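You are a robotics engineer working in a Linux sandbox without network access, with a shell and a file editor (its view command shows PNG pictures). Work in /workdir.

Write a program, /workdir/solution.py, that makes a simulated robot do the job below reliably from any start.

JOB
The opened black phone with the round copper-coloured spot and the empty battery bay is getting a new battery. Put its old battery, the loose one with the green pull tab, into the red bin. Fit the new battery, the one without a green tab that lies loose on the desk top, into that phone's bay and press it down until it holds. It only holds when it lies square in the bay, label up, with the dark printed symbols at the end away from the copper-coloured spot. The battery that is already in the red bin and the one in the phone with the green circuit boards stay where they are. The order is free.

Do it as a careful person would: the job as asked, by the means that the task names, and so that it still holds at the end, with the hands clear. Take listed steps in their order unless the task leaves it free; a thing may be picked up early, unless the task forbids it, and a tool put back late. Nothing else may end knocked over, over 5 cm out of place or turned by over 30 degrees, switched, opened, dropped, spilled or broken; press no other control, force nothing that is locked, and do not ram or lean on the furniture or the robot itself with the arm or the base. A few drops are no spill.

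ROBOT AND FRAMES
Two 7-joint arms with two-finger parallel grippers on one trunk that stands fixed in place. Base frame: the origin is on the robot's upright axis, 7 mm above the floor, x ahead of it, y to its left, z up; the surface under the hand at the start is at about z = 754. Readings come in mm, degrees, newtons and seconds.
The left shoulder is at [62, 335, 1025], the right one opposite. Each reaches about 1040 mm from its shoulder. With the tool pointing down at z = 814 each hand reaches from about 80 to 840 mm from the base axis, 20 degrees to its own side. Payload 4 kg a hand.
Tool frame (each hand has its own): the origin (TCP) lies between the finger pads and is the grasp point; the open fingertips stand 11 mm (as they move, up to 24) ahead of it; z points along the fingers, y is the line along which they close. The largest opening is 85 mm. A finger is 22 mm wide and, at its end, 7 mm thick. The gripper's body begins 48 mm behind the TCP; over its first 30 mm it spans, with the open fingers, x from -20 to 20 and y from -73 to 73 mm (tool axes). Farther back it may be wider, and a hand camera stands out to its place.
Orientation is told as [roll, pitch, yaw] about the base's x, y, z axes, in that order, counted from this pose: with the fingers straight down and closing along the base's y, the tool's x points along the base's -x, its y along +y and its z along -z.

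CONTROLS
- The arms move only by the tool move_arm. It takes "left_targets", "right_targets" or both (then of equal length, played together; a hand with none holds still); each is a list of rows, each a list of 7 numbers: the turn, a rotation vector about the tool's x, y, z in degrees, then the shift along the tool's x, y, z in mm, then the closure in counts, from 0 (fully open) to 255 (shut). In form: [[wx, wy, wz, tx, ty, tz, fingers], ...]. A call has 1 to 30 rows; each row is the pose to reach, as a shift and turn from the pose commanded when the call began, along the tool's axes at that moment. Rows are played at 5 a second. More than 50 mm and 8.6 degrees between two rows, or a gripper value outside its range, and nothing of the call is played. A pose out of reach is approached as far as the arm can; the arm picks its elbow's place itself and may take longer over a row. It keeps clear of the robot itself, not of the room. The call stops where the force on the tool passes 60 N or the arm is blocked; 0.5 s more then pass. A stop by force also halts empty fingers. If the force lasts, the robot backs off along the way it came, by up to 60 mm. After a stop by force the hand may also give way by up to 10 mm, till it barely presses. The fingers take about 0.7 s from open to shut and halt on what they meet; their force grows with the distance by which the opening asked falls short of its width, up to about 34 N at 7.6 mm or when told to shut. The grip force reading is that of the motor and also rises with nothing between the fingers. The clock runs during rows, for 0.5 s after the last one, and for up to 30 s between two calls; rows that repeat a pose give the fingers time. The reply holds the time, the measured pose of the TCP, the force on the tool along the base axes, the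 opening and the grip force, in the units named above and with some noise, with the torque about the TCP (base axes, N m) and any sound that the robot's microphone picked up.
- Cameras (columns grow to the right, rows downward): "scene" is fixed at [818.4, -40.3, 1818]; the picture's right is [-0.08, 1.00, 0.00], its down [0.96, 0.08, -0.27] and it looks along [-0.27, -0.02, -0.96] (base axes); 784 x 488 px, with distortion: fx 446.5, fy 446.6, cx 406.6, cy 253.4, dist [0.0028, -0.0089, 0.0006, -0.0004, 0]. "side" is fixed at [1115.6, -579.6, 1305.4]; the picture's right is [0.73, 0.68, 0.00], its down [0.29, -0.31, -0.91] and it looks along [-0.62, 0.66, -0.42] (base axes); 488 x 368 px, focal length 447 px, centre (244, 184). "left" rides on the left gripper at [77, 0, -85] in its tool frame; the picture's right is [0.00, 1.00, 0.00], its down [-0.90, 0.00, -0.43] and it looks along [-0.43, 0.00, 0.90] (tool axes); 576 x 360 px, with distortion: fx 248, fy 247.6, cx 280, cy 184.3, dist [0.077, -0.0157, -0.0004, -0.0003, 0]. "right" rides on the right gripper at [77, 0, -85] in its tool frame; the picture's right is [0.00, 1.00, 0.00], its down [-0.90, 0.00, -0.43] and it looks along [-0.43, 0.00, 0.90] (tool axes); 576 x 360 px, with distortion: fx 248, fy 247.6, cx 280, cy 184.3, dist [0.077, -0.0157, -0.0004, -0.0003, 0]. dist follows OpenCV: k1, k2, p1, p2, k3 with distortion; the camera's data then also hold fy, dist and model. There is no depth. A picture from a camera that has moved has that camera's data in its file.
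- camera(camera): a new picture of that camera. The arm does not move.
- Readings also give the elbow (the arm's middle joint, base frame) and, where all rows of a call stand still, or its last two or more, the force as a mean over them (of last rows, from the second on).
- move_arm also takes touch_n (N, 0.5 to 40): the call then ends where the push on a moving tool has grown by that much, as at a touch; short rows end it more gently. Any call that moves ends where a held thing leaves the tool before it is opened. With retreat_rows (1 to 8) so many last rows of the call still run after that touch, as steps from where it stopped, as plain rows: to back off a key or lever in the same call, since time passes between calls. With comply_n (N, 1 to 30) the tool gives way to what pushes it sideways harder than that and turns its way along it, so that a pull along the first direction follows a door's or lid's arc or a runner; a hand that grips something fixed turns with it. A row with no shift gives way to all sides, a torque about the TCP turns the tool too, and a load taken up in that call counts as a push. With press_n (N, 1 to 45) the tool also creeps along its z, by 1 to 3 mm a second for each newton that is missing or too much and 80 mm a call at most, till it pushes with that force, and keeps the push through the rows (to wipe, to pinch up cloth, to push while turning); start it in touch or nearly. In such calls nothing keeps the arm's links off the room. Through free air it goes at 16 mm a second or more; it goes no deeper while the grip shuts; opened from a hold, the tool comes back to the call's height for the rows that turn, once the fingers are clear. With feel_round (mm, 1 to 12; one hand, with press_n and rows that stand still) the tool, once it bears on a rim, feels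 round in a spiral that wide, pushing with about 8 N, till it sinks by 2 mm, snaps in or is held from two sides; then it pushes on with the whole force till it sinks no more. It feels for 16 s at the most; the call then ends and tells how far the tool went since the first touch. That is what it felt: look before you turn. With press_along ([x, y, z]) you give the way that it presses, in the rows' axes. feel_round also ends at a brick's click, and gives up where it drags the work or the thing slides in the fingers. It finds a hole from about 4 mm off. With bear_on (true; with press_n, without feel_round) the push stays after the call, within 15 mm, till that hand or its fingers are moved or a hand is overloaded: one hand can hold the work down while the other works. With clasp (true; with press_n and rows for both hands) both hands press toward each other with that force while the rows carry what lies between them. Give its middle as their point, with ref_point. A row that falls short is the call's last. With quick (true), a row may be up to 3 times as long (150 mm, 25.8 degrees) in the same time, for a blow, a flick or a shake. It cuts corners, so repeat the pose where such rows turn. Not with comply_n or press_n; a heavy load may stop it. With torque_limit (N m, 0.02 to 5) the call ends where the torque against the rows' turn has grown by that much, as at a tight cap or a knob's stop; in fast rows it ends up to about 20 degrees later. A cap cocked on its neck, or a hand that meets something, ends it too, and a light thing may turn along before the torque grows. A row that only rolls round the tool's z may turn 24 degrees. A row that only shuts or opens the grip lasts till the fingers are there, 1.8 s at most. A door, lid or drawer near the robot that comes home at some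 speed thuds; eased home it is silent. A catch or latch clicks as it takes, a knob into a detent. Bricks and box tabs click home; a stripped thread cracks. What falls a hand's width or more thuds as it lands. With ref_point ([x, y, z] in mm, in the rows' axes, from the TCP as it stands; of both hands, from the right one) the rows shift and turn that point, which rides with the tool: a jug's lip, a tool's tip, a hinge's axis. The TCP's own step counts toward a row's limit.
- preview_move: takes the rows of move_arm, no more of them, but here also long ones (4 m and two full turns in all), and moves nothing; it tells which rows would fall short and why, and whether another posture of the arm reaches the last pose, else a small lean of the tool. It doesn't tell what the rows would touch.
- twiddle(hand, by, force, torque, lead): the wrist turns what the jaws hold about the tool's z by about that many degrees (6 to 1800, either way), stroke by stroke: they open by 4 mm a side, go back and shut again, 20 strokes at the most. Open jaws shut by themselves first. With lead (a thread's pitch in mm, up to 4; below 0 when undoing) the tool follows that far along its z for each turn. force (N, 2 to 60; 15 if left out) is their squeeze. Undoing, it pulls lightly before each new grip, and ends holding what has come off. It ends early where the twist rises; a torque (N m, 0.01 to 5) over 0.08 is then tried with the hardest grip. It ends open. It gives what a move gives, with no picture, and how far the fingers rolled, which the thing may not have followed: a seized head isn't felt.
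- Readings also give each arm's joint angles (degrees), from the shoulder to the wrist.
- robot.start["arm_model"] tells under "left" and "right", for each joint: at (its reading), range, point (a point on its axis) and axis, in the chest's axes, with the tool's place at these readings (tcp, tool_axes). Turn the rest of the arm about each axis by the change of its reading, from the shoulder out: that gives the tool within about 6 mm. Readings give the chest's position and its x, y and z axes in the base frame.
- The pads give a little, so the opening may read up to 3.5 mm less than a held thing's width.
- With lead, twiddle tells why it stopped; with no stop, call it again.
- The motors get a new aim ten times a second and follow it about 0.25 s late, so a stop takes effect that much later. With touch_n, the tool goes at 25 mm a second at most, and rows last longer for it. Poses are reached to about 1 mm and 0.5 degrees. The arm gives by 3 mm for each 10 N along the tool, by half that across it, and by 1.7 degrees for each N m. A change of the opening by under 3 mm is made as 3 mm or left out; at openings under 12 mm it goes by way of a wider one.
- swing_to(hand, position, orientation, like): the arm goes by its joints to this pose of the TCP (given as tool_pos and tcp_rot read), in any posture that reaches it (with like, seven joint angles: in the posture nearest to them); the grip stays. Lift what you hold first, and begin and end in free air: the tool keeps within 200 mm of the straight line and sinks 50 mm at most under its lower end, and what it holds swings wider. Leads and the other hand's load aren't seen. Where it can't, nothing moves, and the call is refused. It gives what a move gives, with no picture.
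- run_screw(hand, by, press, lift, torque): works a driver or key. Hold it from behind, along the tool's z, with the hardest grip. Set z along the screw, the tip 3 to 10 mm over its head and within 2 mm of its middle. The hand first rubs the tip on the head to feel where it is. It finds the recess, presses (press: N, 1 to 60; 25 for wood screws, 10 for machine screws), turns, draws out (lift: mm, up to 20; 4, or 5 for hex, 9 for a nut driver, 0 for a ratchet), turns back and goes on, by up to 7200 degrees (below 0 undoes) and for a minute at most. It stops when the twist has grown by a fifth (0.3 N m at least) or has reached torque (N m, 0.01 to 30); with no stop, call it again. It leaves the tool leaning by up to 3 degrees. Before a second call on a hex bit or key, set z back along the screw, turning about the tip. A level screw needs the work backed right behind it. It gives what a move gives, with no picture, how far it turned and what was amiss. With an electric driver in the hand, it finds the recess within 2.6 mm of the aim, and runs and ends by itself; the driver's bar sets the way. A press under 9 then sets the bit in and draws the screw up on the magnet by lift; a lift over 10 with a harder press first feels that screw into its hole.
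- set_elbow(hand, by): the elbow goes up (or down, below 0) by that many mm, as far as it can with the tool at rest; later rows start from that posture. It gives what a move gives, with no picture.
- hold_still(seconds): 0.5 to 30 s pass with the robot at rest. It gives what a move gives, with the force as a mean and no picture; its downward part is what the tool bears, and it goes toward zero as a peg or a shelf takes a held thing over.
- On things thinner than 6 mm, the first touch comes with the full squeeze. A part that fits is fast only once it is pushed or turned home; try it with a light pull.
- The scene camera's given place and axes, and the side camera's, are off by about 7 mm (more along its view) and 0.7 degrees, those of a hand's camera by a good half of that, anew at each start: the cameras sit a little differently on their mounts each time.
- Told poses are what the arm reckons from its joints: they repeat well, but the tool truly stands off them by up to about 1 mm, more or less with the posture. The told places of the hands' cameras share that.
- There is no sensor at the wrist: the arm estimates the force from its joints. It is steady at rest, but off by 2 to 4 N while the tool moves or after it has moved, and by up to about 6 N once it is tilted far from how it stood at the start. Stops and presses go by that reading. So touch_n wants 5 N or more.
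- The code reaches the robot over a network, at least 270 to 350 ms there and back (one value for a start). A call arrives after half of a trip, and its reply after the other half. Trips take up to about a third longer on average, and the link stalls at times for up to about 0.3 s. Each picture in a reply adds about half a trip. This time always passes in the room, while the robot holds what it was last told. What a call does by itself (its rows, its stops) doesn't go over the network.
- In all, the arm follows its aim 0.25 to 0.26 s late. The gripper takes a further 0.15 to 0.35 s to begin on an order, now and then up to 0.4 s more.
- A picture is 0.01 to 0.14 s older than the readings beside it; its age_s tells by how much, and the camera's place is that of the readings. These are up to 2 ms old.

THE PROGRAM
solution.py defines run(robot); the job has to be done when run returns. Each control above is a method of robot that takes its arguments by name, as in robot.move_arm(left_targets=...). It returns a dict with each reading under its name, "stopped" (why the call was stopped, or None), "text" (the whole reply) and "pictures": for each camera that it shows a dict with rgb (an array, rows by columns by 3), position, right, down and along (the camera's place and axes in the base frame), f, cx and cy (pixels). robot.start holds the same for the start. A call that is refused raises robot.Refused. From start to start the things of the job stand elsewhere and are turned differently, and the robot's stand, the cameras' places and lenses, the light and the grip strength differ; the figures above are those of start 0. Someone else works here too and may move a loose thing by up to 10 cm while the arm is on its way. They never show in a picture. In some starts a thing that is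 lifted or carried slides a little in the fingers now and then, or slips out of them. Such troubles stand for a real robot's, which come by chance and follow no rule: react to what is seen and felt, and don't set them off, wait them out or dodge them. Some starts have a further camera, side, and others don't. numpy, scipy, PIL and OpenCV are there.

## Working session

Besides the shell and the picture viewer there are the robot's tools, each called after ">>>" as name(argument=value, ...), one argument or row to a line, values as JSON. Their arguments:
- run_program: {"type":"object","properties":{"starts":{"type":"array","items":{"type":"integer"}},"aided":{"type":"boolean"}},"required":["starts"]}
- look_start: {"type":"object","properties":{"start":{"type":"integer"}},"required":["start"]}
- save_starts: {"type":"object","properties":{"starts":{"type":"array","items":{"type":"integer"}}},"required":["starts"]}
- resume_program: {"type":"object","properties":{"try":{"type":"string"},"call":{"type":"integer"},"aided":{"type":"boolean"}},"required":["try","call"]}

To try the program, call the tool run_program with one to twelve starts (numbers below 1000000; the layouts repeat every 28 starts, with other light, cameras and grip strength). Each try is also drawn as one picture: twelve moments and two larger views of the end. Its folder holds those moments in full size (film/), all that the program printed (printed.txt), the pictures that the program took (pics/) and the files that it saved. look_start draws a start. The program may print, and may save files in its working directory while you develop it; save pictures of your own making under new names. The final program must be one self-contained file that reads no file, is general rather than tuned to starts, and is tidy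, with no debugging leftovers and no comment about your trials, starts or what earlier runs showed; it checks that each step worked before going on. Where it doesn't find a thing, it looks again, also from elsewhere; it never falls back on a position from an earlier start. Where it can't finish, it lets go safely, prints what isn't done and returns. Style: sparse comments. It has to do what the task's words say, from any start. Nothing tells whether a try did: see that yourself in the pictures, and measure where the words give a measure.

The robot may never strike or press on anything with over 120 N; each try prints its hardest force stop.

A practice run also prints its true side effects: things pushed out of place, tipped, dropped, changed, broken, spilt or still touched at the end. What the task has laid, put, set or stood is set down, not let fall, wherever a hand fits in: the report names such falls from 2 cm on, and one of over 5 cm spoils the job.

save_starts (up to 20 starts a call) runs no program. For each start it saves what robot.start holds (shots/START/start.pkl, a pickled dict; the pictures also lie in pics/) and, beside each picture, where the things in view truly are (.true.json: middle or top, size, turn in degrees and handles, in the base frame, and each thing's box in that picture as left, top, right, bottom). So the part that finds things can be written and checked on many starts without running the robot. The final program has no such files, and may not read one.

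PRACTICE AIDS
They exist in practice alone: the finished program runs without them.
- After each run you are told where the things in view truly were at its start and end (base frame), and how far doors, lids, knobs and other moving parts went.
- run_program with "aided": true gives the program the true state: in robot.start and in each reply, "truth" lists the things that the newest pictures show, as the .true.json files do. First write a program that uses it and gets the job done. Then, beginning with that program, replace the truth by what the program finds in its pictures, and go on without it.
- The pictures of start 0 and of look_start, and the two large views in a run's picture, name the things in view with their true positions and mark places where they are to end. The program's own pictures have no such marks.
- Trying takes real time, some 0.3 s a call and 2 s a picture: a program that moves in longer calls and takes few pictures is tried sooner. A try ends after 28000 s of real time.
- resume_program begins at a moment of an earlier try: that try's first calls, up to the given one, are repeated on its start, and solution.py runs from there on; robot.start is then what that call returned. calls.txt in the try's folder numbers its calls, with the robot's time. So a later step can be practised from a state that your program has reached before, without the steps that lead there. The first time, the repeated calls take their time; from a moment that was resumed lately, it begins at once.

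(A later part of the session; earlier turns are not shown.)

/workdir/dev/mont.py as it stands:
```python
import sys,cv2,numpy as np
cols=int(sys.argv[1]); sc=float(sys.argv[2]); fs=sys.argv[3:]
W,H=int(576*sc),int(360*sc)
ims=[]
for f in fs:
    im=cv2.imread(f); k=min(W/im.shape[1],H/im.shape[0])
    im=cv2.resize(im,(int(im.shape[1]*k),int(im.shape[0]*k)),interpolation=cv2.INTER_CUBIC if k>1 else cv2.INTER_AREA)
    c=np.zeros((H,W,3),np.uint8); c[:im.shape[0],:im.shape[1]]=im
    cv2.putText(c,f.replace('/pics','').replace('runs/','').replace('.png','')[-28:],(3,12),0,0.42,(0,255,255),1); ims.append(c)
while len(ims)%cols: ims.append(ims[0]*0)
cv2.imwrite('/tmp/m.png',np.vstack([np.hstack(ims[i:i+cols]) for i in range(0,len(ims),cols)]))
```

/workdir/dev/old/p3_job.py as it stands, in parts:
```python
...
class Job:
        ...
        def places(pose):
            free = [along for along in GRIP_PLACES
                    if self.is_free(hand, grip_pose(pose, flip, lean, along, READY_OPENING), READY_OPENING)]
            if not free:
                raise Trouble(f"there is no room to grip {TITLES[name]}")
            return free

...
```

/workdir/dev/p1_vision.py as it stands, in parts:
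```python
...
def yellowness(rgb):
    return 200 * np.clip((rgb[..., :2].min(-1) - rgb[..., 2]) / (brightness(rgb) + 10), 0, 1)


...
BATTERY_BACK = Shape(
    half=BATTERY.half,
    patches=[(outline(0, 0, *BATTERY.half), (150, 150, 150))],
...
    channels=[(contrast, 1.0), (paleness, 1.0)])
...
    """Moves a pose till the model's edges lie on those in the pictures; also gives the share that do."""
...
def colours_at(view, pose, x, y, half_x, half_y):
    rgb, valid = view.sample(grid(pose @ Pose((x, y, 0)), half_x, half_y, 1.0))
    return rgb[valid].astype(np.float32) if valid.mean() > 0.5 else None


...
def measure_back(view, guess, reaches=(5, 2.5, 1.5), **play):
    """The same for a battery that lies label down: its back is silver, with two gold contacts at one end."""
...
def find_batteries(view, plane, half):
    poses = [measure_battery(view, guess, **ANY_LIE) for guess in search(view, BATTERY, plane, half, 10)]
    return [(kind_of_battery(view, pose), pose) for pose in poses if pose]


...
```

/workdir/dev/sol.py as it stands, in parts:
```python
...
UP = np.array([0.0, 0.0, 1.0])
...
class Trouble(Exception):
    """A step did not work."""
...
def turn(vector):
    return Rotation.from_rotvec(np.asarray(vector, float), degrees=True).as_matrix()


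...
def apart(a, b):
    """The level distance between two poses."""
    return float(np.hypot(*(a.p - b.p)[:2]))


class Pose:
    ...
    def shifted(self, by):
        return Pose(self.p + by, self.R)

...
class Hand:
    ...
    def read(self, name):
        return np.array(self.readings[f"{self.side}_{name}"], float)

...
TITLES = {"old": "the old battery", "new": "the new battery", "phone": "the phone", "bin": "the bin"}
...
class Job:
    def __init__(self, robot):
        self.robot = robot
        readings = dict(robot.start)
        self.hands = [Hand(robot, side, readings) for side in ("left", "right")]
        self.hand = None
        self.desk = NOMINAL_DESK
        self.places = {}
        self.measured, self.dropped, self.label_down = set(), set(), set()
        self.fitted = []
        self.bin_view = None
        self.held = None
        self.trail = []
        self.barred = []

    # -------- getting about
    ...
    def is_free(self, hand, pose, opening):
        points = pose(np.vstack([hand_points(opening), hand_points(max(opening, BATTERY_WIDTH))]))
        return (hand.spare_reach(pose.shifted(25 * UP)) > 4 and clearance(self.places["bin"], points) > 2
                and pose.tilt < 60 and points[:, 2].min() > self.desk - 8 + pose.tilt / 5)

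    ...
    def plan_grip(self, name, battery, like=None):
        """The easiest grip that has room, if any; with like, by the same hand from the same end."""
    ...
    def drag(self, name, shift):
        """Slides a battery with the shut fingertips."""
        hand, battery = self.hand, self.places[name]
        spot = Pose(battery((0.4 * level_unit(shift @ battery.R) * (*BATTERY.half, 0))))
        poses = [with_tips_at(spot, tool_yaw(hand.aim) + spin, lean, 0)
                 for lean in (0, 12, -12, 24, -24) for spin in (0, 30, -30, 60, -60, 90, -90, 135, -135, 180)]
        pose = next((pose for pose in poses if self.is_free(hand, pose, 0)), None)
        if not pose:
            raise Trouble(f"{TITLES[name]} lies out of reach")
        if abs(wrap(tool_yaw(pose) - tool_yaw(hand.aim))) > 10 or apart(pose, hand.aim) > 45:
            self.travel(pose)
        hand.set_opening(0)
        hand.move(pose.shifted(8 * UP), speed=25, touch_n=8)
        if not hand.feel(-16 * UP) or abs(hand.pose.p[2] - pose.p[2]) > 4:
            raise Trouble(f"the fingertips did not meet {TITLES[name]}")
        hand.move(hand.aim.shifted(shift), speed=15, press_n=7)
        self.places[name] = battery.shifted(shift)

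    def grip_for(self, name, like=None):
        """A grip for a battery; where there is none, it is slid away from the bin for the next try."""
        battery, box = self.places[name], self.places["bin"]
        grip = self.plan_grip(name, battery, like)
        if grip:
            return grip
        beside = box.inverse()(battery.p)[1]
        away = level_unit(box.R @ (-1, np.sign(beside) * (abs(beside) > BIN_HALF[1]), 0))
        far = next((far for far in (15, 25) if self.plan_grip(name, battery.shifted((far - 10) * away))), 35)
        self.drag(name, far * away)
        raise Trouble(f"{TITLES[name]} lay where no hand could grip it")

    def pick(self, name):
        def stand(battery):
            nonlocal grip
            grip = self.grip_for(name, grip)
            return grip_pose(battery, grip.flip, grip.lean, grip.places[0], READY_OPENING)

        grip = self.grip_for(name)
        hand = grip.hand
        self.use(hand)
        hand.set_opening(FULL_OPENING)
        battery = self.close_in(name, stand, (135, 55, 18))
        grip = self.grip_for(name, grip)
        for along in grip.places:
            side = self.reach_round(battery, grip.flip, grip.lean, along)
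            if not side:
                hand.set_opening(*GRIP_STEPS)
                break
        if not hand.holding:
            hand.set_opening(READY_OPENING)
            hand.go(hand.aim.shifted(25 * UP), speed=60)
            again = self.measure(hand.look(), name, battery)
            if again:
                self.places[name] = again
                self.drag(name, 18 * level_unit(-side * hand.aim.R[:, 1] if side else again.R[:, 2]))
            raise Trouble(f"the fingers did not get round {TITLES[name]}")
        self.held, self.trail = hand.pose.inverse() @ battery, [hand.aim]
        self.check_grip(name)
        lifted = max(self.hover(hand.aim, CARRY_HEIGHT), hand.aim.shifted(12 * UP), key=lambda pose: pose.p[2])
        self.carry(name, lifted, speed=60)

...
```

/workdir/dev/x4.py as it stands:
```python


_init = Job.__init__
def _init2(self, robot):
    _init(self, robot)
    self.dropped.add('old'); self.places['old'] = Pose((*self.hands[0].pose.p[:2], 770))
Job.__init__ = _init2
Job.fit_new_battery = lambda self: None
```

```bash
cd /workdir/dev && cat p1_vision.py
```

```text
# ---------------------------------------------------------------- what the things look like

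def whiteness(rgb):
    return rgb.min(-1)


def brightness(rgb):
    return rgb.max(-1)


def warmth(rgb):
    return np.maximum(rgb[..., 0] - rgb[..., 2], 0)


def coolness(rgb):
    return (rgb[..., 1] + rgb[..., 2]) / 2 - rgb[..., 0]


def greyness(rgb):
    return rgb.mean(-1)


def paleness(rgb):
    return (whiteness(rgb) + 10) / (brightness(rgb) + 10)


def yellowness(rgb):
    return 200 * np.clip((rgb[..., :2].min(-1) - rgb[..., 2]) / (brightness(rgb) + 10), 0, 1)


def redness(rgb):
    share = (rgb[..., 0] - rgb[..., 1] - np.abs(rgb[..., 1] - rgb[..., 2]) / 2) / (rgb[..., 0] + 15)
    return 400 * np.clip(share, 0.1, 0.4)


def colour(rgb):
    return 60 * np.log(rgb + 30)


def silveriness(rgb):
    return colour(np.minimum(whiteness(rgb), 150)) + 100 * paleness(rgb)


def contrast(rgb):
    slopes = np.concatenate(np.gradient(colour(rgb), axis=(0, 1)), -1)
    return cv2.GaussianBlur(np.tanh((slopes ** 2).sum(-1) / 150), (0, 0), 0.8)


def outline(x, y, half_x, half_y):
    return np.array([(x - half_x, y - half_y), (x + half_x, y - half_y),
                     (x + half_x, y + half_y), (x - half_x, y + half_y)])


def edge(channel, a, b, count, z=0.0):
    """Sample points of an edge; the channel is higher on the left of the way from a to b."""
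    a, b = np.array([*a, z], float), np.array([*b, z], float)
    points = a + ((np.arange(count) + 0.5) / count)[:, None] * (b - a)
    return channel, points, np.cross(b - a, UP) / np.linalg.norm(b - a)


def edges_round(channel, corners, count):
    return [edge(channel, a + 0.12 * (b - a), b - 0.12 * (b - a), count)
            for a, b in zip(corners, np.roll(corners, -1, axis=0))]


class Shape:
    """A flat thing seen from above: its coloured patches, and the edges by which it is measured."""

    def __init__(self, half, patches, edges, channels):
        self.half, self.patches, self.edges, self.channels = half, patches, edges, channels

    def draw(self, half_x, half_y, step, yaw=0.0):
        fine = 4
        rows, cols = 2 * int(half_x / step) + 1, 2 * int(half_y / step) + 1
        canvas = np.full((rows * fine, cols * fine, 3), (40, 130, 170), np.uint8)
        for corners, paint in self.patches:
            at = (corners @ turn(UP * yaw)[:2, :2].T / step + (rows / 2, cols / 2)) * fine - 0.5
            cv2.fillPoly(canvas, [np.round(at[:, ::-1] * 16).astype(np.int32)], paint, shift=4)
        return cv2.resize(canvas, (cols, rows), interpolation=cv2.INTER_AREA).astype(np.float32)

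    def features(self, rgb):
        return np.dstack([weight * channel(rgb) for channel, weight in self.channels])


# A battery's frame lies in the middle of its label, with x pointing away from the printed symbols.
BATTERY_WIDTH, BATTERY_THICKNESS = 62.0, 4.4
LABEL = outline(0, 0, 37.3, 30.1)
BATTERY = Shape(
    half=(42.0, BATTERY_WIDTH / 2),
    patches=[(outline(0, 0, 42, 30.7), (190, 170, 50)), (LABEL, (210, 210, 210)),
             (outline(-29, -2.4, 5, 5), (130, 130, 130)), (outline(-26.5, -18.2, 6, 4.5), (160, 160, 160)),
             (outline(9.5, 0, 2.3, 13.7), (165, 165, 165)), (outline(9.7, 22.5, 3.3, 3.3), (140, 140, 140)),
             (outline(40.3, 20, 1.5, 4), (60, 60, 60))],
    edges=edges_round(whiteness, LABEL, 20),
    channels=[(whiteness, 1.0), (warmth, 2.0)])
SIDES_AND_TAPES = [BATTERY.edges[0], BATTERY.edges[2],
                   edge(yellowness, (37, 23), (37, -23), 20), edge(yellowness, (-37, -23), (-37, 23), 20)]
BATTERY_BACK = Shape(
    half=BATTERY.half,
    patches=[(outline(0, 0, *BATTERY.half), (150, 150, 150))],
    edges=edges_round(silveriness, outline(0, 0, *BATTERY.half), 20),
    channels=[(contrast, 1.0), (paleness, 1.0)])
BATTERY_CORNERS = np.array([(*xy, z) for xy in outline(0, 0, *BATTERY.half) for z in (0, -BATTERY_THICKNESS)])

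# The phone's frame lies in the middle of its top, with x pointing toward the copper spot.
COPPER = np.array([(37.5, -1.3), (40.0, -7.9), (49.0, -8.6), (53.1, -4.5), (53.1, 2.4), (49.0, 6.8), (39.5, 5.2)])
STICKERS = [outline(41.6, 18.2, 4.0, 3.9), outline(63.3, -18.1, 4.0, 3.9)]
PHONE = Shape(
    half=(81.0, 36.5),
    patches=[(outline(0, 0, 81, 36.5), (50, 50, 52)), (outline(-13.7, 0, 43.5, 32), (65, 65, 65)),
             (COPPER, (205, 150, 115)), (outline(-23.6, 33.6, 3.7, 2.0), (140, 135, 90)),
             (outline(46.8, -12.6, 2.2, 2.2), (130, 135, 130)),
             *[(sticker, (175, 175, 175)) for sticker in STICKERS]],
    edges=[edge(coolness, (70, -37.1), (-70, -37.1), 28, -1), edge(coolness, (-70, 37.1), (70, 37.1), 28, -1),
           edge(coolness, (81.6, 26), (81.6, -26), 12, -1), edge(coolness, (-81.6, -26), (-81.6, 26), 12, -1),
           *edges_round(greyness, COPPER, 2),
           *[e for sticker in STICKERS for e in edges_round(greyness, sticker, 3)]],
    channels=[(whiteness, 1.5), (warmth, 4.0), (brightness, 1.0)])
PHONE_THICKNESS = 7.0
BAY = Pose((-13.9, -0.25, 0.0))

# The bin's frame lies in the middle of its rim, with x pointing away from its low front wall.
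BIN_HALF, BIN_INSIDE, BIN_HEIGHT, BIN_FRONT = (117.0, 75.0), (111.0, 69.0), 126.0, 66.0
BIN_EDGES = [edge(redness, (-105, -75), (105, -75), 30), edge(redness, (105, 75), (-105, 75), 30),
             edge(redness, (117, -65), (117, 65), 20),
             edge(redness, (-117, 55), (-117, -55), 12, BIN_FRONT - BIN_HEIGHT)]


# ---------------------------------------------------------------- finding and measuring

FAR = (10, 5, 2.5, 1.5)
ANY_LIE = dict(reaches=(6, 4, 2.5, 1.5), height_play=8.0, tilt_play=5.0)
HELD = dict(reaches=FAR, side_play=0.1, height_play=1.5, tilt_play=2.5)


def find_edges(view, edges, pose, reach):
    """Looks across each model edge; gives the model points, their normals and the pixels found."""
    rgb = view.rgb.astype(np.float32)
    light = 255 * (rgb / 255) ** 2.2
    images = {channel: channel(rgb if channel in (redness, yellowness, silveriness) else light)
              for channel in {e[0] for e in edges}}
    found, visible = [], 0
    for channel, points, normal in edges:
        at, across = pose(points), pose.R @ normal
        along = pose.R @ np.cross(UP, normal)
        pixel = 1 / max(np.linalg.norm(view.project(at.mean(0) + across) - view.project(at.mean(0))), 0.2)
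        offsets = np.arange(-reach - 2 * pixel, reach + 2 * pixel, pixel / 4)
        lines = at[:, None] + offsets[:, None] * across
        strips = [view.sample(lines + k * pixel * along, images[channel]) for k in (-1, 0, 1)]
        clear = strips[1][1].all(1)
        fall = -gaussian_filter1d(sum(s[0] for s in strips) / 3, 4.0, axis=1, order=1, mode="nearest") * 4
        visible += clear.sum()
        for i in np.flatnonzero(clear):
            k = int(fall[i].argmax())
            if 0 < k < len(offsets) - 1 and fall[i, k] > 1.5:
                a, b, c = fall[i, k - 1:k + 2]
                shift = offsets[k] + pixel / 8 * (a - c) / min(a - 2 * b + c, -1e-9)
                found.append([*points[i], *normal, *view.project(at[i] + shift * across)])
    found = np.array(found).reshape(-1, 8)
    return found[:, :3], found[:, 3:6], found[:, 6:], visible


def fit(views, edges, pose, reaches, side_play=50.0, height_play=1.0, tilt_play=0.01):
    """Moves a pose till the model's edges lie on those in the pictures; also gives the share that do."""
    play = np.array([50, side_play, height_play, tilt_play, tilt_play, 30], float)

    def moved(x):
        return pose @ Pose(x[:3] * play[:3], turn(x[3:] * play[3:]))

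    def misses(x):
        now, out = moved(x), []
        for view, (points, normals, pixels, _) in zip(views, found):
            at = view.project(now(points))
            along = view.project(now(points + np.cross(UP, normals))) - at
            along /= np.linalg.norm(along, axis=1, keepdims=True) + 1e-9
            out.append((pixels - at)[:, 0] * along[:, 1] - (pixels - at)[:, 1] * along[:, 0])
        return np.concatenate(out)

    x = np.zeros(6)
    for reach in reaches:
        found = [find_edges(view, edges, moved(x), reach) for view in views]
        if sum(len(f[0]) for f in found) < 12:
            return pose, 0.0
        for scale in (2.0 * reach, reach, 0.4 * reach):
            weights = 1 / np.sqrt(1 + (misses(x) / max(scale, 0.5)) ** 4)
            x = least_squares(lambda x: np.concatenate([misses(x) * weights, x]), x, max_nfev=4).x
    return moved(x), float((np.abs(misses(x)) < 1.0).sum() / sum(f[3] for f in found))


def search(view, shape, plane, half, count):
    """The places in a square of a plane that look most like a shape."""
    step, radius = 2.5, np.hypot(*shape.half) + 6
    points = grid(plane, half + radius, half + radius, step)
    rgb, valid = view.sample(grid(plane, half + radius + step, half + radius + step, step / 2))
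    start = (len(rgb) - 2 * len(points) + 1) // 2
    pick = (slice(start, start + 2 * len(points) - 1, 2),) * 2
    image = shape.features(cv2.blur(rgb, (3, 3))[pick].astype(np.float32)) * valid[pick][..., None]
    best, best_yaw = np.full(image.shape[:2], -1.0), np.zeros(image.shape[:2])
    for yaw in range(0, 360, 8):
        extent = np.abs(turn(UP * yaw)[:2, :2]) @ shape.half + 6
        template = shape.features(shape.draw(*extent, step, yaw))
        score = cv2.matchTemplate(image, template, cv2.TM_CCOEFF_NORMED)
        score = np.pad(score, [(n // 2, n // 2) for n in template.shape[:2]], constant_values=-1)
        best_yaw[score > best] = yaw
        best = np.maximum(best, score)
    best[~valid[pick]] = -1
    places = []
    while len(places) < count and best.max() > 0.3:
        at = np.unravel_index(best.argmax(), best.shape)
        places.append(Pose(points[at], plane.R @ turn(UP * best_yaw[at])))
        best[np.linalg.norm(points - points[at], axis=-1) < 45] = -1
    return places


def likeness(view, shape, pose, inset=(0.0, 2.0), from_x=-np.inf):
    """Correlation between a shape's face and the picture at that pose."""
    half = np.subtract(shape.half, inset)
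    rows = grid(Pose(), *half, 1.0)[:, 0, 0] >= from_x
    seen, valid = view.sample(grid(pose, *half, 1.0)[rows])
    if valid.mean() < 0.4:
        return 0.0
    blur = max(1.0, 0.8 * np.linalg.norm(view.pose.p - pose.p) / view.focal[0])
    weight = valid[..., None].astype(np.float32).repeat(3, -1)
    details = []
    for image, sigma in ((seen.astype(np.float32), 1.0), (shape.draw(*half, 1.0)[rows], blur)):
        shading = cv2.GaussianBlur(image * weight, (0, 0), 10) / (cv2.GaussianBlur(weight, (0, 0), 10) + 1e-6)
        details.append(np.tanh((cv2.GaussianBlur(image, (0, 0), sigma) - shading)[valid].ravel() / 25))
    a, b = details
    return float(a @ b / (np.linalg.norm(a) * np.linalg.norm(b) + 1e-6))


def colours_at(view, pose, x, y, half_x, half_y):
    rgb, valid = view.sample(grid(pose @ Pose((x, y, 0)), half_x, half_y, 1.0))
    return rgb[valid].astype(np.float32) if valid.mean() > 0.5 else None


def kind_of_battery(view, pose):
    """Tells 'old', 'new', 'binned' or 'fitted' (between green boards), or None if too much is hidden."""
    def green(rgb):
        return ((rgb[:, 0] < 0.9 * rgb[:, 1]) & (rgb[:, 2] < 0.85 * rgb[:, 1])).mean()

    label, tab = colours_at(view, pose, -5, 5, 25, 18), colours_at(view, pose, 8, -24, 9, 4)
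    if label is None or tab is None:
        return None
    gain = 200 / (np.percentile(label, 70, axis=0) + 1)
    if green(tab * gain) > 0.12:
        return "old"
    around = [colours_at(view, pose, *box) for box in
              ((-53, 0, 6, 26), (62, 0, 14, 28), (0, -36, 36, 2), (0, 36, 36, 2))]
    if any(part is None for part in around):
        return None
    if sum((redness(part * gain) > 70).mean() > 0.5 for part in around) >= 3:
        return "binned"
    return "fitted" if green(np.vstack(around[:2]) * gain) > 0.08 else "new"


def measure_battery(view, guess, reaches=(5, 2.5, 1.5), **play):
    """A battery's pose near a guess, turned by its printed symbols; None if none is there."""
    for rough_edges in (SIDES_AND_TAPES, BATTERY.edges):
        pose = fit([view], rough_edges, guess, reaches[:-2], **play)[0]
        pose, share = fit([view], BATTERY.edges, pose, reaches[-2:], **play)
        if share > 0.6:
            pose = max((pose, pose @ Pose.flat(0, 0, 0, 180)), key=lambda p: likeness(view, BATTERY, p, (7, 4)))
            if likeness(view, BATTERY, pose) > 0.42 and likeness(view, BATTERY, pose, (7, 4)) > 0.25:
                return pose
    return None


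def measure_back(view, guess, reaches=(5, 2.5, 1.5), **play):
    """The same for a battery that lies label down: its back is silver, with two gold contacts at one end."""
    pose, share = fit([view], BATTERY_BACK.edges, guess, reaches, **play)
    for end in (-38, 38):
        spots = [colours_at(view, pose, end, y, 2, 2) for y in (-8, 8, -20, 20)]
        if share > 0.75 and all(spot is not None for spot in spots):
            gold = [yellowness(spot).mean() for spot in spots]
            if min(gold[:2]) - max(gold[2:]) > 15:
                return pose
    return None


def find_batteries(view, plane, half):
    poses = [measure_battery(view, guess, **ANY_LIE) for guess in search(view, BATTERY, plane, half, 10)]
    return [(kind_of_battery(view, pose), pose) for pose in poses if pose]


def find_leaning(view, wall):
    """Batteries that stand against a wall; its frame lies at its foot, with x pointing into it."""
    for spin, slope, gap in ((0, 65, 17), (0, 45, 33), (-35, 45, 43), (35, 45, 43)):
        plane = wall @ Pose((-gap, 0, 0.7 * slope), turn(UP * spin) @ turn((0, -slope, 0)))
        for guess in search(view, BATTERY, plane, 60, 4):
            pose = measure_battery(view, guess, FAR, height_play=20.0, tilt_play=15.0)
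            if pose and pose.tilt > 15:
                yield kind_of_battery(view, pose), pose


def find_back(view, plane, half):
    poses = (measure_back(view, guess, **ANY_LIE) for guess in search(view, BATTERY_BACK, plane, half, 6))
    return next(filter(None, poses), None)


def measure_phone(views, guess, reaches=(5, 2.5, 1.2), **play):
    pose, share = fit(views, PHONE.edges, guess, reaches, **play)
    return pose if share > 0.45 and likeness(views[-1], PHONE, pose, (6, 6), 32) > 0.6 else None


def find_phone(view, plane, half):
    guesses = search(view, PHONE, plane, half, 4)
    for guess in guesses + [guess @ Pose.flat(0, 0, 0, 180) for guess in guesses]:
        pose = measure_phone([view], guess, height_play=4.0)
        if pose:
            return pose
    return None


def find_bin(view, desk):
    """The bin's rough pose: the one whose silhouette best covers a red patch."""
    step = 3.0
    points = grid(Pose((650, 0, desk + BIN_HEIGHT)), 480, 650, step)
    rgb, valid = view.sample(points)
    red = ((redness(cv2.blur(rgb, (3, 3)).astype(np.float32)) > 100) & valid).astype(np.uint8)
    red = cv2.morphologyEx(red, cv2.MORPH_OPEN, np.ones((3, 3), np.uint8))
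    box = np.array([(*corner, z) for corner in outline(0, 0, *BIN_HALF) for z in (0, -BIN_HEIGHT)])

    def overlap(x, patch):
        rays = Pose.flat(x[0], x[1], desk + BIN_HEIGHT, x[2])(box) - view.pose.p
        shadow = view.pose.p + rays * (desk + BIN_HEIGHT - view.pose.p[2]) / rays[:, 2:]
        cells = np.round((shadow - points[0, 0])[:, 1::-1] / step * 16).astype(np.int32)
        model = cv2.fillConvexPoly(np.zeros_like(red), cv2.convexHull(cells), 1, shift=4) & valid
        return np.count_nonzero(model & patch) / np.count_nonzero(model | patch)

    best, best_score = None, 0.7
    for contour in cv2.findContours(red, cv2.RETR_EXTERNAL, cv2.CHAIN_APPROX_SIMPLE)[0]:
        patch = cv2.fillConvexPoly(np.zeros_like(red), cv2.convexHull(contour), 1) & valid
        if patch.sum() * step ** 2 < 2.4 * BIN_HALF[0] * BIN_HALF[1]:
            continue
        middle = points[patch > 0].mean(0)
        x = max((np.array([*middle[:2], yaw]) for yaw in range(-90, 90, 15)), key=lambda x: overlap(x, patch))
        for size in (24, 24, 24, 12, 12, 12, 6, 6, 3, 3, 1.5):
            for axis in np.diag([1, 1, 0.4]):
                x = max((x + k * size * axis for k in (0, -1, 1)), key=lambda x: overlap(x, patch))
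        if overlap(x, patch) > best_score:
            best_score = overlap(x, patch)
            best = Pose.flat(x[0], x[1], desk + BIN_HEIGHT, wrap(2 * x[2]) / 2)
    return best



def has_bin_moved(before, after, box):
    """Whether the later of two fixed views shows red round the bin where there was none."""
    points = grid(box.shifted(-UP * BIN_HEIGHT / 2), BIN_HALF[0] + 120, BIN_HALF[1] + 120, 2.0)
    was, now = (redness(cv2.blur(view.sample(points)[0], (3, 3)).astype(np.float32)) for view in (before, after))
    near_red = cv2.dilate((was > 70).astype(np.uint8), np.ones((3, 3), np.uint8))
    return np.count_nonzero((now > 120) & (near_red == 0)) > 80


def clearance(box, points):
    """The least distance of points from the bin, taken as a block with a notch over its front wall."""
    local = box.inverse()(points)
    outside = np.column_stack([np.abs(local[:, :2]) - BIN_HALF, local[:, 2]])
    in_mouth = (local[:, 0] < 0) & (np.abs(local[:, 1]) < BIN_INSIDE[1] - 8)
    outside[in_mouth, 2] += BIN_HEIGHT - BIN_FRONT
    return float(outside.max(1).min())
```

```bash
cd /workdir/dev && cat ed.py && cp p1_vision.py p3_job.py old/ && python3 - <<'EOF'
import re
s=open('p3_job.py').read()
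old=s[s.index("    def grip_for("):s.index("    def pick(")]
new='''    def grip_for(self, name, like=None):
        """A grip for a battery; where there is none, it is slid toward a place with room for the next try."""
        battery, box = self.places[name], self.places["bin"]
        grip = self.plan_grip(name, battery, like)
        if grip:
            return grip
        blocked = [bearing for start, bearing in self.slides if apart(start, battery) < 8]
        for far, bearing in product((5, 15, 25, 45, 70, 100, 130), (180, 135, -135, 90, -90)):
            way = turn(UP * (box.yaw + bearing))[:, 0]
            if bearing not in blocked and self.plan_grip(name, battery.shifted(far * way)):
                self.slides.append((battery, bearing))
                self.drag(name, (far + 10) * way)
                break
        raise Trouble(f"{TITLES[name]} lay where no hand could grip it")

'''
s=s.replace(old,new)
s=s.replace("        self.barred = []\n","        self.barred, self.slides = [], []\n")
s=s.replace('''        pose = next((pose for pose in poses if self.is_free(hand, pose, 0)), None)
''','''        pose = next((pose for pose in poses if all(
            self.is_free(hand, pose.shifted(share * shift), 0) for share in (0, 0.5, 1))), None)
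''')
open('p3_job.py','w').write(s)
s=open('p1_vision.py').read()
old=s[s.index("def measure_back("):s.index("def find_batteries(")]
new='''def measure_back(view, guess, reaches=(5, 2.5, 1.5), **play):
    """The same for a battery that lies label down and shows its silver back."""
    pose, share = fit([view], BATTERY_BACK.edges, guess, reaches, **play)
    return pose if share > 0.75 else None


def shows_contacts(view, pose):
    """Whether a battery's two gold contacts show at either end."""
    for end in (-38, 38):
        spots = [colours_at(view, pose, end, y, 2, 2) for y in (-8, 8, -20, 20)]
        if all(spot is not None for spot in spots):
            gold = [yellowness(spot).mean() for spot in spots]
            if min(gold[:2]) - max(gold[2:]) > 15:
                return True
    return False


'''
s=s.replace(old,new)
s=s.replace('''    return next(filter(None, poses), None)


def measure_phone''','''    return next((pose for pose in poses if pose and shows_contacts(view, pose)), None)


def measure_phone''')
s=s.replace("PHONE_THICKNESS = 7.0\n","")
s=s.replace("    return best\n\n\n\ndef has_bin","    return best\n\n\ndef has_bin")
open('p1_vision.py','w').write(s)
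EOF
grep -n PHONE_THICK p*.py; ./build.sh x4.py; python3 -m pyflakes sol.py 2>&1 | head; cat show.sh
```

```text
def sub(f,a,b,n=1):
    s=open(f).read(); assert s.count(a)>=1,(f,a); open(f,'w').write(s.replace(a,b) if n==0 else s.replace(a,b,n))
def between(f,a,b,new):
    s=open(f).read(); i=s.index(a); j=s.index(b,i) if b else len(s); open(f,'w').write(s[:i]+new+s[j:])
python3.13: No module named pyflakes
#!/bin/bash
# show.sh run from to
d=$( (ls -d /workdir/runs/$1 || ls -d /workdir/runs/$1*) 2>/dev/null | tail -1)
sed -n "/#$2 /,/#$3 /p" $d/log.txt | grep -v ' cam ' | sed -e 's/, /,/g' -e 's/^ *//' -e "s/ J[-0-9,]*$J//"  | cut -c1-${4:-170}
```

```bash
cd /workdir && ls; ls tries 2>/dev/null | tail -30; cat dev/summ.py dev/pic.py
```

```text
dev
pics
runs
shots
solution.py
start0
import sys,glob,re,os
for d in sorted(glob.glob('/workdir/runs/*')):
    n=int(os.path.basename(d)[:3])
    if not int(sys.argv[1])<=n<=int(sys.argv[2]) or not os.path.exists(d+'/log.txt'): continue
    L=open(d+'/log.txt').read().split('\n'); out=[]; last=''
    for l in L:
        m=re.match(r'  #(\d+) ',l)
        if m: last=m.group(1)
        if l.startswith('depth'): a=l.split(); out.append(f'd{a[1]}/{a[3]}/{a[5]}({a[6]},{a[7]},{a[8]})')
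        if l.startswith('touch'): a=l.split(); out.append(f'touch{float(a[1])-float(a[2]):.1f},{float(a[1])-float(a[3]):.1f}')
        if l.startswith('seat'): out.append(re.sub(r' +',' ',l[5:]).replace(' yaw','').replace(' tilt',''))
        if 'heard' in l: out.append(f'#{last}'+(re.search(r'press_n=\d+',l) or [''])[0].replace('press_n','')+l[l.index('heard')+5:][:7])
        if l.startswith(('Retry','Not','CRASH')): out.append(f'#{last} '+l.replace('Retry: ','').replace('the ','').replace(' battery','').replace(' out of fingers','').replace('is no longer where it was seen','lost')[:80]+';')
    print(os.path.basename(d),' '.join(out))
# pic.py cols scale run:call ...
import sys,subprocess
from dv import *
fs=[];C={}
for a in sys.argv[3:]:
    if ':' in a:
        r,n=a.split(':'); V=C.setdefault(r,None) or views(r); C[r]=V
        for k in n.split(','): fs.append(V[min(V,key=lambda m:abs(m-int(k)))].file.replace('/workdir/',''))
    else: fs.append(a)
subprocess.run(['python3','dev/mont.py',*sys.argv[1:3],*fs],cwd='/workdir')
```

>>> resume_program(
  try="023_start20",
  call=48,
  aided=true,
)

```text
start 20: the program ran to its end; ended at 282 s after 75 calls; force stops 0; side effects: none; picture: runs/030_start20/film.png
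truly, at the start (base frame, mm): green-tab battery middle [491.0, 158.0, 765.0], turned -90.0 degrees; red battery bin middle [806.0, -54.0, 828.0], turned -91.0 degrees; opened black phone middle [373.0, 26.0, 769.0], turned -30.0 degrees; needle cap middle [486.0, -260.0, 881.0], turned -90.0 degrees; needle bottle middle [486.0, -260.0, 817.0], turned -90.0 degrees; tweezer leg middle [379.0, -198.0, 770.0], turned to -0.0 degrees (shut 0.0, open 4.0); steel tweezers middle [384.0, -191.0, 770.0], turned -68.0 degrees; flat pry tool middle [369.0, -239.0, 767.0], turned -64.0 degrees; grey back shell middle [404.0, -94.0, 770.0], turned -78.0 degrees; orange toothbrush middle [441.0, -289.0, 776.0], turned 88.0 degrees; silicone repair mat middle [459.0, -110.0, 766.0], turned -90.0 degrees; earpiece speaker middle [536.0, -192.0, 767.0], turned -91.0 degrees; earpiece speaker middle [536.0, -140.0, 767.0], turned -96.0 degrees; blue opening pick middle [445.0, -312.0, 766.0], turned 110.0 degrees; precision screwdriver swivel cap middle [499.0, -47.0, 773.0], turned to -0.0 degrees (shut 0.0, open 360.0); wipe sachet middle [370.0, -311.0, 767.0], turned -89.0 degrees
truly, at the end (base frame, mm): green-tab battery middle [639.0, -121.0, 767.0], turned -179.0 degrees; red battery bin middle [800.0, -68.0, 828.0], turned -83.0 degrees; opened black phone middle [373.0, 26.0, 769.0], turned -30.0 degrees; needle cap middle [486.0, -260.0, 881.0], turned -90.0 degrees; spirit bottle cap middle [571.0, 245.0, 868.0], turned -90.0 degrees; needle bottle middle [486.0, -260.0, 817.0], turned -90.0 degrees; grey phone case middle [416.0, 370.0, 768.0], turned -85.0 degrees; heat plate middle [459.0, -517.0, 805.0], turned -90.0 degrees; orange toothbrush middle [441.0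, -289.0, 776.0], turned 88.0 degrees; glass spirit bottle middle [571.0, 245.0, 817.0], turned -90.0 degrees; blue opening pick middle [444.0, -312.0, 766.0], turned 110.0 degrees; glue tube middle [366.0, -362.0, 770.0], turned -93.0 degrees; computer mouse middle [554.0, 345.0, 778.0], turned -62.0 degrees; blue opening pick middle [508.0, -364.0, 764.0], turned -50.0 degrees; left mouse button middle [575.0, 370.0, 783.0], slid to -0.0 (shut 0.0, open 1.0); mouse wheel middle [581.0, 359.0, 782.0], turned to -0.0 degrees (shut 0.0, open 360.0)
truly, parts that move: tweezer leg turns from 0 (shut) to 4 (open) degrees: -0 at the start, -0 to -0 on the way, -0 at the end; precision screwdriver swivel cap turns from 0 (shut) to 360 (open) degrees: -0 at the start, -2.6 to -0 on the way, -2.6 at the end; green battery pull tab turns from 0 (shut) to 150 (open) degrees: 6.4 at the start, -0 to 6.4 on the way, 1.3 at the end; left mouse button slides from 0 (shut) to 1 (open) mm: -0 at the start, -0 to -0 on the way, -0 at the end; mouse wheel turns from 0 (shut) to 360 (open) degrees: -0 at the start, -0 to -0 on the way, -0 at the end; pad Enter key slides from 0 (shut) to 2 (open) mm: -0 at the start, -0 to -0 on the way, -0 at the end; pad plus key slides from 0 (shut) to 2 (open) mm: -0 at the start, -0 to -0 on the way, -0 at the end; pad minus key slides from 0 (shut) to 2 (open) mm: -0 at the start, -0 to -0 on the way, -0 at the end
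Retry: the old battery lay where no hand could grip it
Retry: the old battery lay where no hand could grip it
Retry: the old battery lay where no hand could grip it
Retry: the old battery lay where no hand could grip it
Retry: the old battery lay where no hand could grip it
Not done: the old battery is not in the bin: the old battery lay where no hand could grip it
```

>>> resume_program(
  try="011_start9",
  call=39,
  aided=true,
)

```text
start 9: the program ran to its end; ended at 187 s after 58 calls; force stops 0; side effects: none; picture: runs/031_start9/film.png
truly, at the start (base frame, mm): green-tab battery middle [486.0, 171.0, 760.0], turned -85.0 degrees; red battery bin middle [819.0, -13.0, 822.0], turned -86.0 degrees; opened black phone middle [380.0, 29.0, 763.0], turned -25.0 degrees; spirit bottle cap middle [558.0, 264.0, 863.0], turned -85.0 degrees; glass spirit bottle middle [558.0, 264.0, 811.0], turned -85.0 degrees; needle cap middle [517.0, -246.0, 875.0], turned -85.0 degrees; cased phone middle [394.0, 267.0, 762.0], turned -97.0 degrees; green battery pull tab middle [496.0, 148.0, 763.0], turned to 7.9 degrees (shut 0.0, open 150.0); board cover middle [403.0, 78.0, 766.0], turned -25.0 degrees; white phone plug middle [315.0, 319.0, 760.0], turned 98.0 degrees; grey phone case middle [393.0, 375.0, 762.0], turned -80.0 degrees; precision screwdriver middle [480.0, 18.0, 766.0], turned -57.0 degrees; computer mouse middle [533.0, 363.0, 773.0], turned -57.0 degrees; grey back shell middle [421.0, -88.0, 764.0], turned -73.0 degrees; right mouse button middle [565.0, 369.0, 777.0], slid to -0.0 (shut 0.0, open 1.0); SIM tray middle [433.0, -11.0, 761.0], turned -30.0 degrees
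truly, at the end (base frame, mm): green-tab battery middle [787.0, -31.0, 768.0], turned -125.0 degrees; red battery bin middle [819.0, -12.0, 822.0], turned -86.0 degrees; opened black phone middle [380.0, 29.0, 763.0], turned -25.0 degrees; needle cap middle [517.0, -246.0, 875.0], turned -85.0 degrees; spirit bottle cap middle [558.0, 264.0, 863.0], turned -85.0 degrees; needle bottle middle [517.0, -246.0, 812.0], turned -85.0 degrees; glass spirit bottle middle [558.0, 264.0, 811.0], turned -85.0 degrees; heat plate middle [513.0, -504.0, 799.0], turned -85.0 degrees; glue tube middle [407.0, -358.0, 765.0], turned -88.0 degrees; left mouse button middle [552.0, 389.0, 777.0], slid to -0.0 (shut 0.0, open 1.0); grey phone case middle [393.0, 375.0, 762.0], turned -80.0 degrees; computer mouse middle [533.0, 363.0, 773.0], turned -57.0 degrees; mouse wheel middle [558.0, 379.0, 776.0], turned to -0.0 degrees (shut 0.0, open 360.0); orange toothbrush middle [475.0, -279.0, 770.0], turned 93.0 degrees; right mouse button middle [565.0, 369.0, 777.0], slid to -0.0 (shut 0.0, open 1.0); blue opening pick middle [481.0, -302.0, 761.0], turned 115.0 degrees
truly, parts that move: green battery pull tab turns from 0 (shut) to 150 (open) degrees: 7.9 at the start, 7.9 to 7.9 on the way, 7.9 at the end; right mouse button slides from 0 (shut) to 1 (open) mm: -0 at the start, -0 to -0 on the way, -0 at the end; pad Enter key slides from 0 (shut) to 2 (open) mm: -0 at the start, -0 to -0 on the way, -0 at the end; pad dot key slides from 0 (shut) to 2 (open) mm: -0 at the start, -0 to -0 on the way, -0 at the end; pad plus key slides from 0 (shut) to 2 (open) mm: -0 at the start, -0 to -0 on the way, -0 at the end; pad 3 key slides from 0 (shut) to 2 (open) mm: -0 at the start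, -0 to -0 on the way, -0 at the end; pad 6 key slides from 0 (shut) to 2 (open) mm: -0 at the start, -0 to -0 on the way, -0 at the end; left mouse button slides from 0 (shut) to 1 (open) mm: -0 at the start, -0 to -0 on the way, -0 at the end
```

```bash
cd /workdir/dev && ./show.sh 030_start20 12 75 150 | grep -v 'measure_battery\|find_batt\|  fit' | cut -c1-150
```

```text
#12 t113.3 r [510.1,-39.8,960.3] [0.3,-7.9,-149.8] F [-0.3,1.9,-1.9] w 85.3 0.1
#14 t116.8 r [509.2,-39.5,950.2] [-0.3,20.1,179.9] F [-0.1,-2.1,-0.3] w 85.3 0.0
calibrate (array([ 1.42,-4.07,-1.61]),array([ 0.11,-0.05,-0.23]),766.4882844766148)
#16 t120.4 r [751.9,-51.5,962.1] [0.0,18.0,-150.4] F [-1.0,-0.7,1.8] w 85.3 0.1
fit (<[806.12 -53.8  891.05] yaw -1.25 tilt 0.0>,0.8656716417910447)
fit (<[806.14 -53.7  891.23] yaw -1.46 tilt 0.0>,1.0)
#18 t122.8 r [770.1,-53.4,962.2] [0.2,18.0,-136.1] F [1.1,-0.9,0.5] w 85.3 0.0
fit (<[806.28 -53.81 891.21] yaw -1.27 tilt 0.0>,0.8589743589743589)
fit (<[806.2  -53.72 891.34] yaw -1.19 tilt 0.0>,1.0)
#20 t125.6 r [631.2,-82.1,963.0] [0.0,0.1,-136.3] F [1.6,1.9,-2.1] w 85.3 0.0
#22 t131.0 r [636.1,-70.3,962.5] [-0.2,0.0,-166.1] F [-2.0,0.0,-1.5] w 85.3 0.1
#23 t133.3 r [636.1,-70.4,962.2] [-0.2,-0.1,-166.0] F [-2.0,0.2,-1.5] w 0.0 25.3
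#24 t140.1 r [635.9,-70.6,815.1] [-0.2,-0.1,-166.0] F [-0.7,1.0,1.5] w 0.0 25.5 touch_n=8
#25 t141.7 r [636.3,-70.1,800.7] [-0.2,-0.1,-166.0] F [0.1,1.5,0.6] w 0.0 25.0 touch_n=8
#26 t144.2 r [636.4,-70.2,793.7] [-0.2,-0.1,-166.0] F [-0.8,2.4,1.2] w 0.0 24.9 touch_n=6.0 heard: thud stopped in row 8 (right hand): TOUCH
TRUE green-tab battery [650.0,-72.0,767.0] -163.0 2
#27 t147.6 r [605.4,-69.3,793.4] [0.1,0.8,-166.3] F [7.8,0.2,7.4] w 0.0 24.7 press_n=7
TRUE green-tab battery [638.0,-80.0,769.0] 180.0 4
Retry: the old battery lay where no hand could grip it
#28 t150.7 r [600.9,-69.3,941.1] [0.0,0.0,-166.2] F [-0.7,-0.6,-2.2] w 0.0 25.0
TRUE green-tab battery [638.0,-80.0,767.0] 180.0 2
#29 t152.3 r [605.7,-69.3,947.2] [0.0,0.0,-166.2] F [0.4,2.0,-1.2] w 0.0 24.5
#30 t154.2 r [605.6,-69.4,947.1] [0.1,0.0,-166.2] F [0.4,1.9,-1.1] w 85.3 0.1
#31 t155.8 r [575.0,-81.7,961.8] [0.1,0.0,-166.2] F [0.6,1.8,-1.3] w 85.3 0.1
#33 t161.1 r [625.4,-80.2,961.8] [0.1,0.0,-166.2] F [0.4,2.2,-0.4] w 85.3 0.0
TRUE new battery [660.0,-165.0,765.0] 1.0 0
#34 t163.2 r [625.3,-80.1,962.0] [0.0,0.0,-166.2] F [0.4,2.0,-0.7] w 0.0 25.8
#35 t170.0 r [625.8,-80.3,814.1] [0.1,0.0,-166.2] F [1.1,-0.3,0.5] w 0.0 25.2 touch_n=8
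#36 t171.5 r [625.8,-79.9,799.4] [0.1,0.0,-166.2] F [-0.2,0.1,2.2] w 0.0 25.5 touch_n=8
#37 t174.0 r [626.7,-79.9,793.8] [0.1,0.0,-166.2] F [-0.8,0.5,0.7] w 0.0 20.8 touch_n=6.0 stopped in row 8 (right hand): TOUCH
TRUE green-tab battery [639.0,-80.0,767.0] 180.0 2
#38 t177.5 r [593.3,-79.1,792.6] [0.0,0.4,-166.2] F [3.8,-0.9,5.3] w 0.0 24.8 press_n=7
TRUE green-tab battery [639.0,-80.0,767.0] 180.0 3
Retry: the old battery lay where no hand could grip it
#39 t180.6 r [590.8,-78.7,942.0] [0.0,0.0,-166.1] F [-1.1,0.8,-3.9] w 0.0 24.9
#40 t182.3 r [593.1,-79.8,947.0] [0.0,0.0,-166.2] F [-1.5,1.5,-3.0] w 0.0 25.1
#41 t184.3 r [593.1,-79.8,946.9] [0.0,0.0,-166.2] F [-1.5,1.6,-3.0] w 84.7 0.1
#42 t185.9 r [564.1,-89.5,962.3] [0.0,0.0,-166.2] F [-0.2,-1.2,-2.2] w 84.7 0.0
#44 t190.9 r [629.5,-68.2,962.1] [0.1,-0.1,-166.1] F [-2.3,-0.2,-1.3] w 84.7 0.2
#45 t192.9 r [629.4,-68.3,962.5] [0.0,0.0,-166.1] F [-2.5,-0.1,-1.6] w 0.0 23.9
#46 t199.8 r [629.3,-67.7,813.3] [0.1,-0.1,-166.1] F [0.5,0.7,1.0] w 0.0 23.9 touch_n=8
#47 t201.5 r [629.4,-67.8,798.8] [0.0,0.0,-166.1] F [-2.3,0.2,0.6] w 0.0 23.0 touch_n=8
#48 t203.7 r [629.3,-68.6,793.6] [0.0,-0.1,-166.1] F [-1.4,1.2,1.6] w 0.0 23.9 touch_n=6.0 stopped in row 7 (right hand): TOUCH
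#49 t207.1 r [610.9,-46.6,792.5] [0.4,0.6,-166.4] F [4.6,-4.0,7.5] w 0.0 23.8 press_n=7
TRUE green-tab battery [638.0,-73.0,769.0] 180.0 4
Retry: the old battery lay where no hand could grip it
#50 t210.2 r [605.1,-42.6,940.7] [0.0,0.0,-166.1] F [1.0,1.0,-2.1] w 0.0 23.5
TRUE green-tab battery [638.0,-73.0,767.0] 180.0 3
#51 t211.8 r [611.1,-47.3,946.8] [0.0,0.0,-166.2] F [-1.5,1.9,-1.8] w 0.0 23.8
#52 t213.6 r [611.0,-47.2,946.9] [0.0,0.0,-166.1] F [-1.5,1.9,-1.7] w 85.3 0.0
#53 t215.4 r [575.7,-65.0,961.8] [0.0,0.0,-166.2] F [-1.5,1.8,-0.4] w 85.3 0.1
#55 t220.5 r [629.2,-85.3,961.2] [0.0,-0.1,-166.2] F [-1.7,2.1,0.6] w 85.3 0.1
#56 t222.3 r [629.0,-85.0,961.6] [0.0,0.0,-166.1] F [-1.3,1.9,0.6] w 0.0 24.9
#57 t229.1 r [629.2,-84.7,814.0] [0.1,0.0,-166.2] F [0.7,0.9,1.5] w 0.0 23.8 touch_n=8
#58 t230.7 r [629.1,-84.6,799.9] [0.1,0.0,-166.1] F [-1.5,0.8,-0.7] w 0.0 24.7 touch_n=8
#59 t232.9 r [629.6,-85.4,793.4] [0.0,0.0,-166.1] F [-1.6,2.0,1.1] w 0.0 25.5 touch_n=6.0 stopped in row 7 (right hand): TOUCH
TRUE green-tab battery [638.0,-73.0,767.0] 180.0 2
#60 t237.7 r [592.9,-118.6,792.2] [-0.3,0.9,-165.9] F [4.1,6.1,7.1] w 0.0 25.1 press_n=7
TRUE green-tab battery [638.0,-75.0,767.0] 180.0 3
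Retry: the old battery lay where no hand could grip it
#61 t240.7 r [591.6,-121.4,941.4] [0.0,0.0,-166.1] F [0.6,1.4,-1.0] w 0.0 24.5
#62 t242.3 r [592.8,-119.0,947.0] [-0.1,0.7,-166.1] F [0.1,1.1,-2.9] w 0.0 24.6
#63 t244.3 r [593.0,-118.5,947.0] [-0.4,0.9,-166.2] F [-1.4,1.7,-2.4] w 85.3 0.1
#64 t245.9 r [559.1,-120.7,961.4] [0.1,-0.1,-166.2] F [0.3,1.5,-2.3] w 85.3 0.1
#66 t254.2 r [637.4,-92.2,961.7] [0.0,0.1,-31.0] F [-0.9,0.5,-0.9] w 85.3 0.1
#67 t256.6 r [637.3,-92.2,961.9] [0.0,0.1,-31.0] F [-0.9,0.5,-0.9] w 0.0 23.7
#68 t263.4 r [637.6,-92.6,814.0] [0.0,0.1,-31.0] F [0.0,-0.4,1.6] w 0.0 24.0 touch_n=8
#69 t265.0 r [637.9,-92.4,799.8] [0.0,0.1,-31.0] F [1.3,1.8,0.9] w 0.0 24.4 touch_n=8
#70 t267.2 r [637.8,-92.5,793.1] [0.0,0.1,-31.0] F [0.3,1.2,2.8] w 0.0 23.7 touch_n=6.0 stopped in row 7 (right hand): TOUCH
#71 t272.0 r [637.3,-144.3,792.1] [0.6,0.1,-30.9] F [-2.1,5.2,6.4] w 0.0 23.6 press_n=7
TRUE green-tab battery [639.0,-120.0,767.0] -178.0 2
TRUE red battery bin [800.0,-68.0,828.0] -83.0 1
TRUE new battery [659.0,-204.0,765.0] 2.0 0
Retry: the old battery lay where no hand could grip it
#72 t275.0 r [636.5,-147.3,941.6] [0.1,0.1,-31.0] F [0.0,1.4,-2.9] w 0.0 24.1
TRUE green-tab battery [639.0,-121.0,767.0] -179.0 2
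TRUE new battery [659.0,-205.0,765.0] 2.0 0
#73 t276.6 r [637.4,-144.4,946.2] [0.0,0.1,-31.0] F [-0.6,1.3,-1.9] w 0.0 23.7
#74 t278.6 r [637.4,-144.4,946.2] [0.0,0.1,-31.0] F [-0.6,1.2,-1.9] w 85.3 0.1
Not done: the old battery is not in the bin: the old battery lay where no hand could grip it
#75 t281.8 r [448.2,-359.9,1099.3] [-0.1,0.0,-90.1] F [1.6,1.5,-0.3] w 85.3 0.1
```

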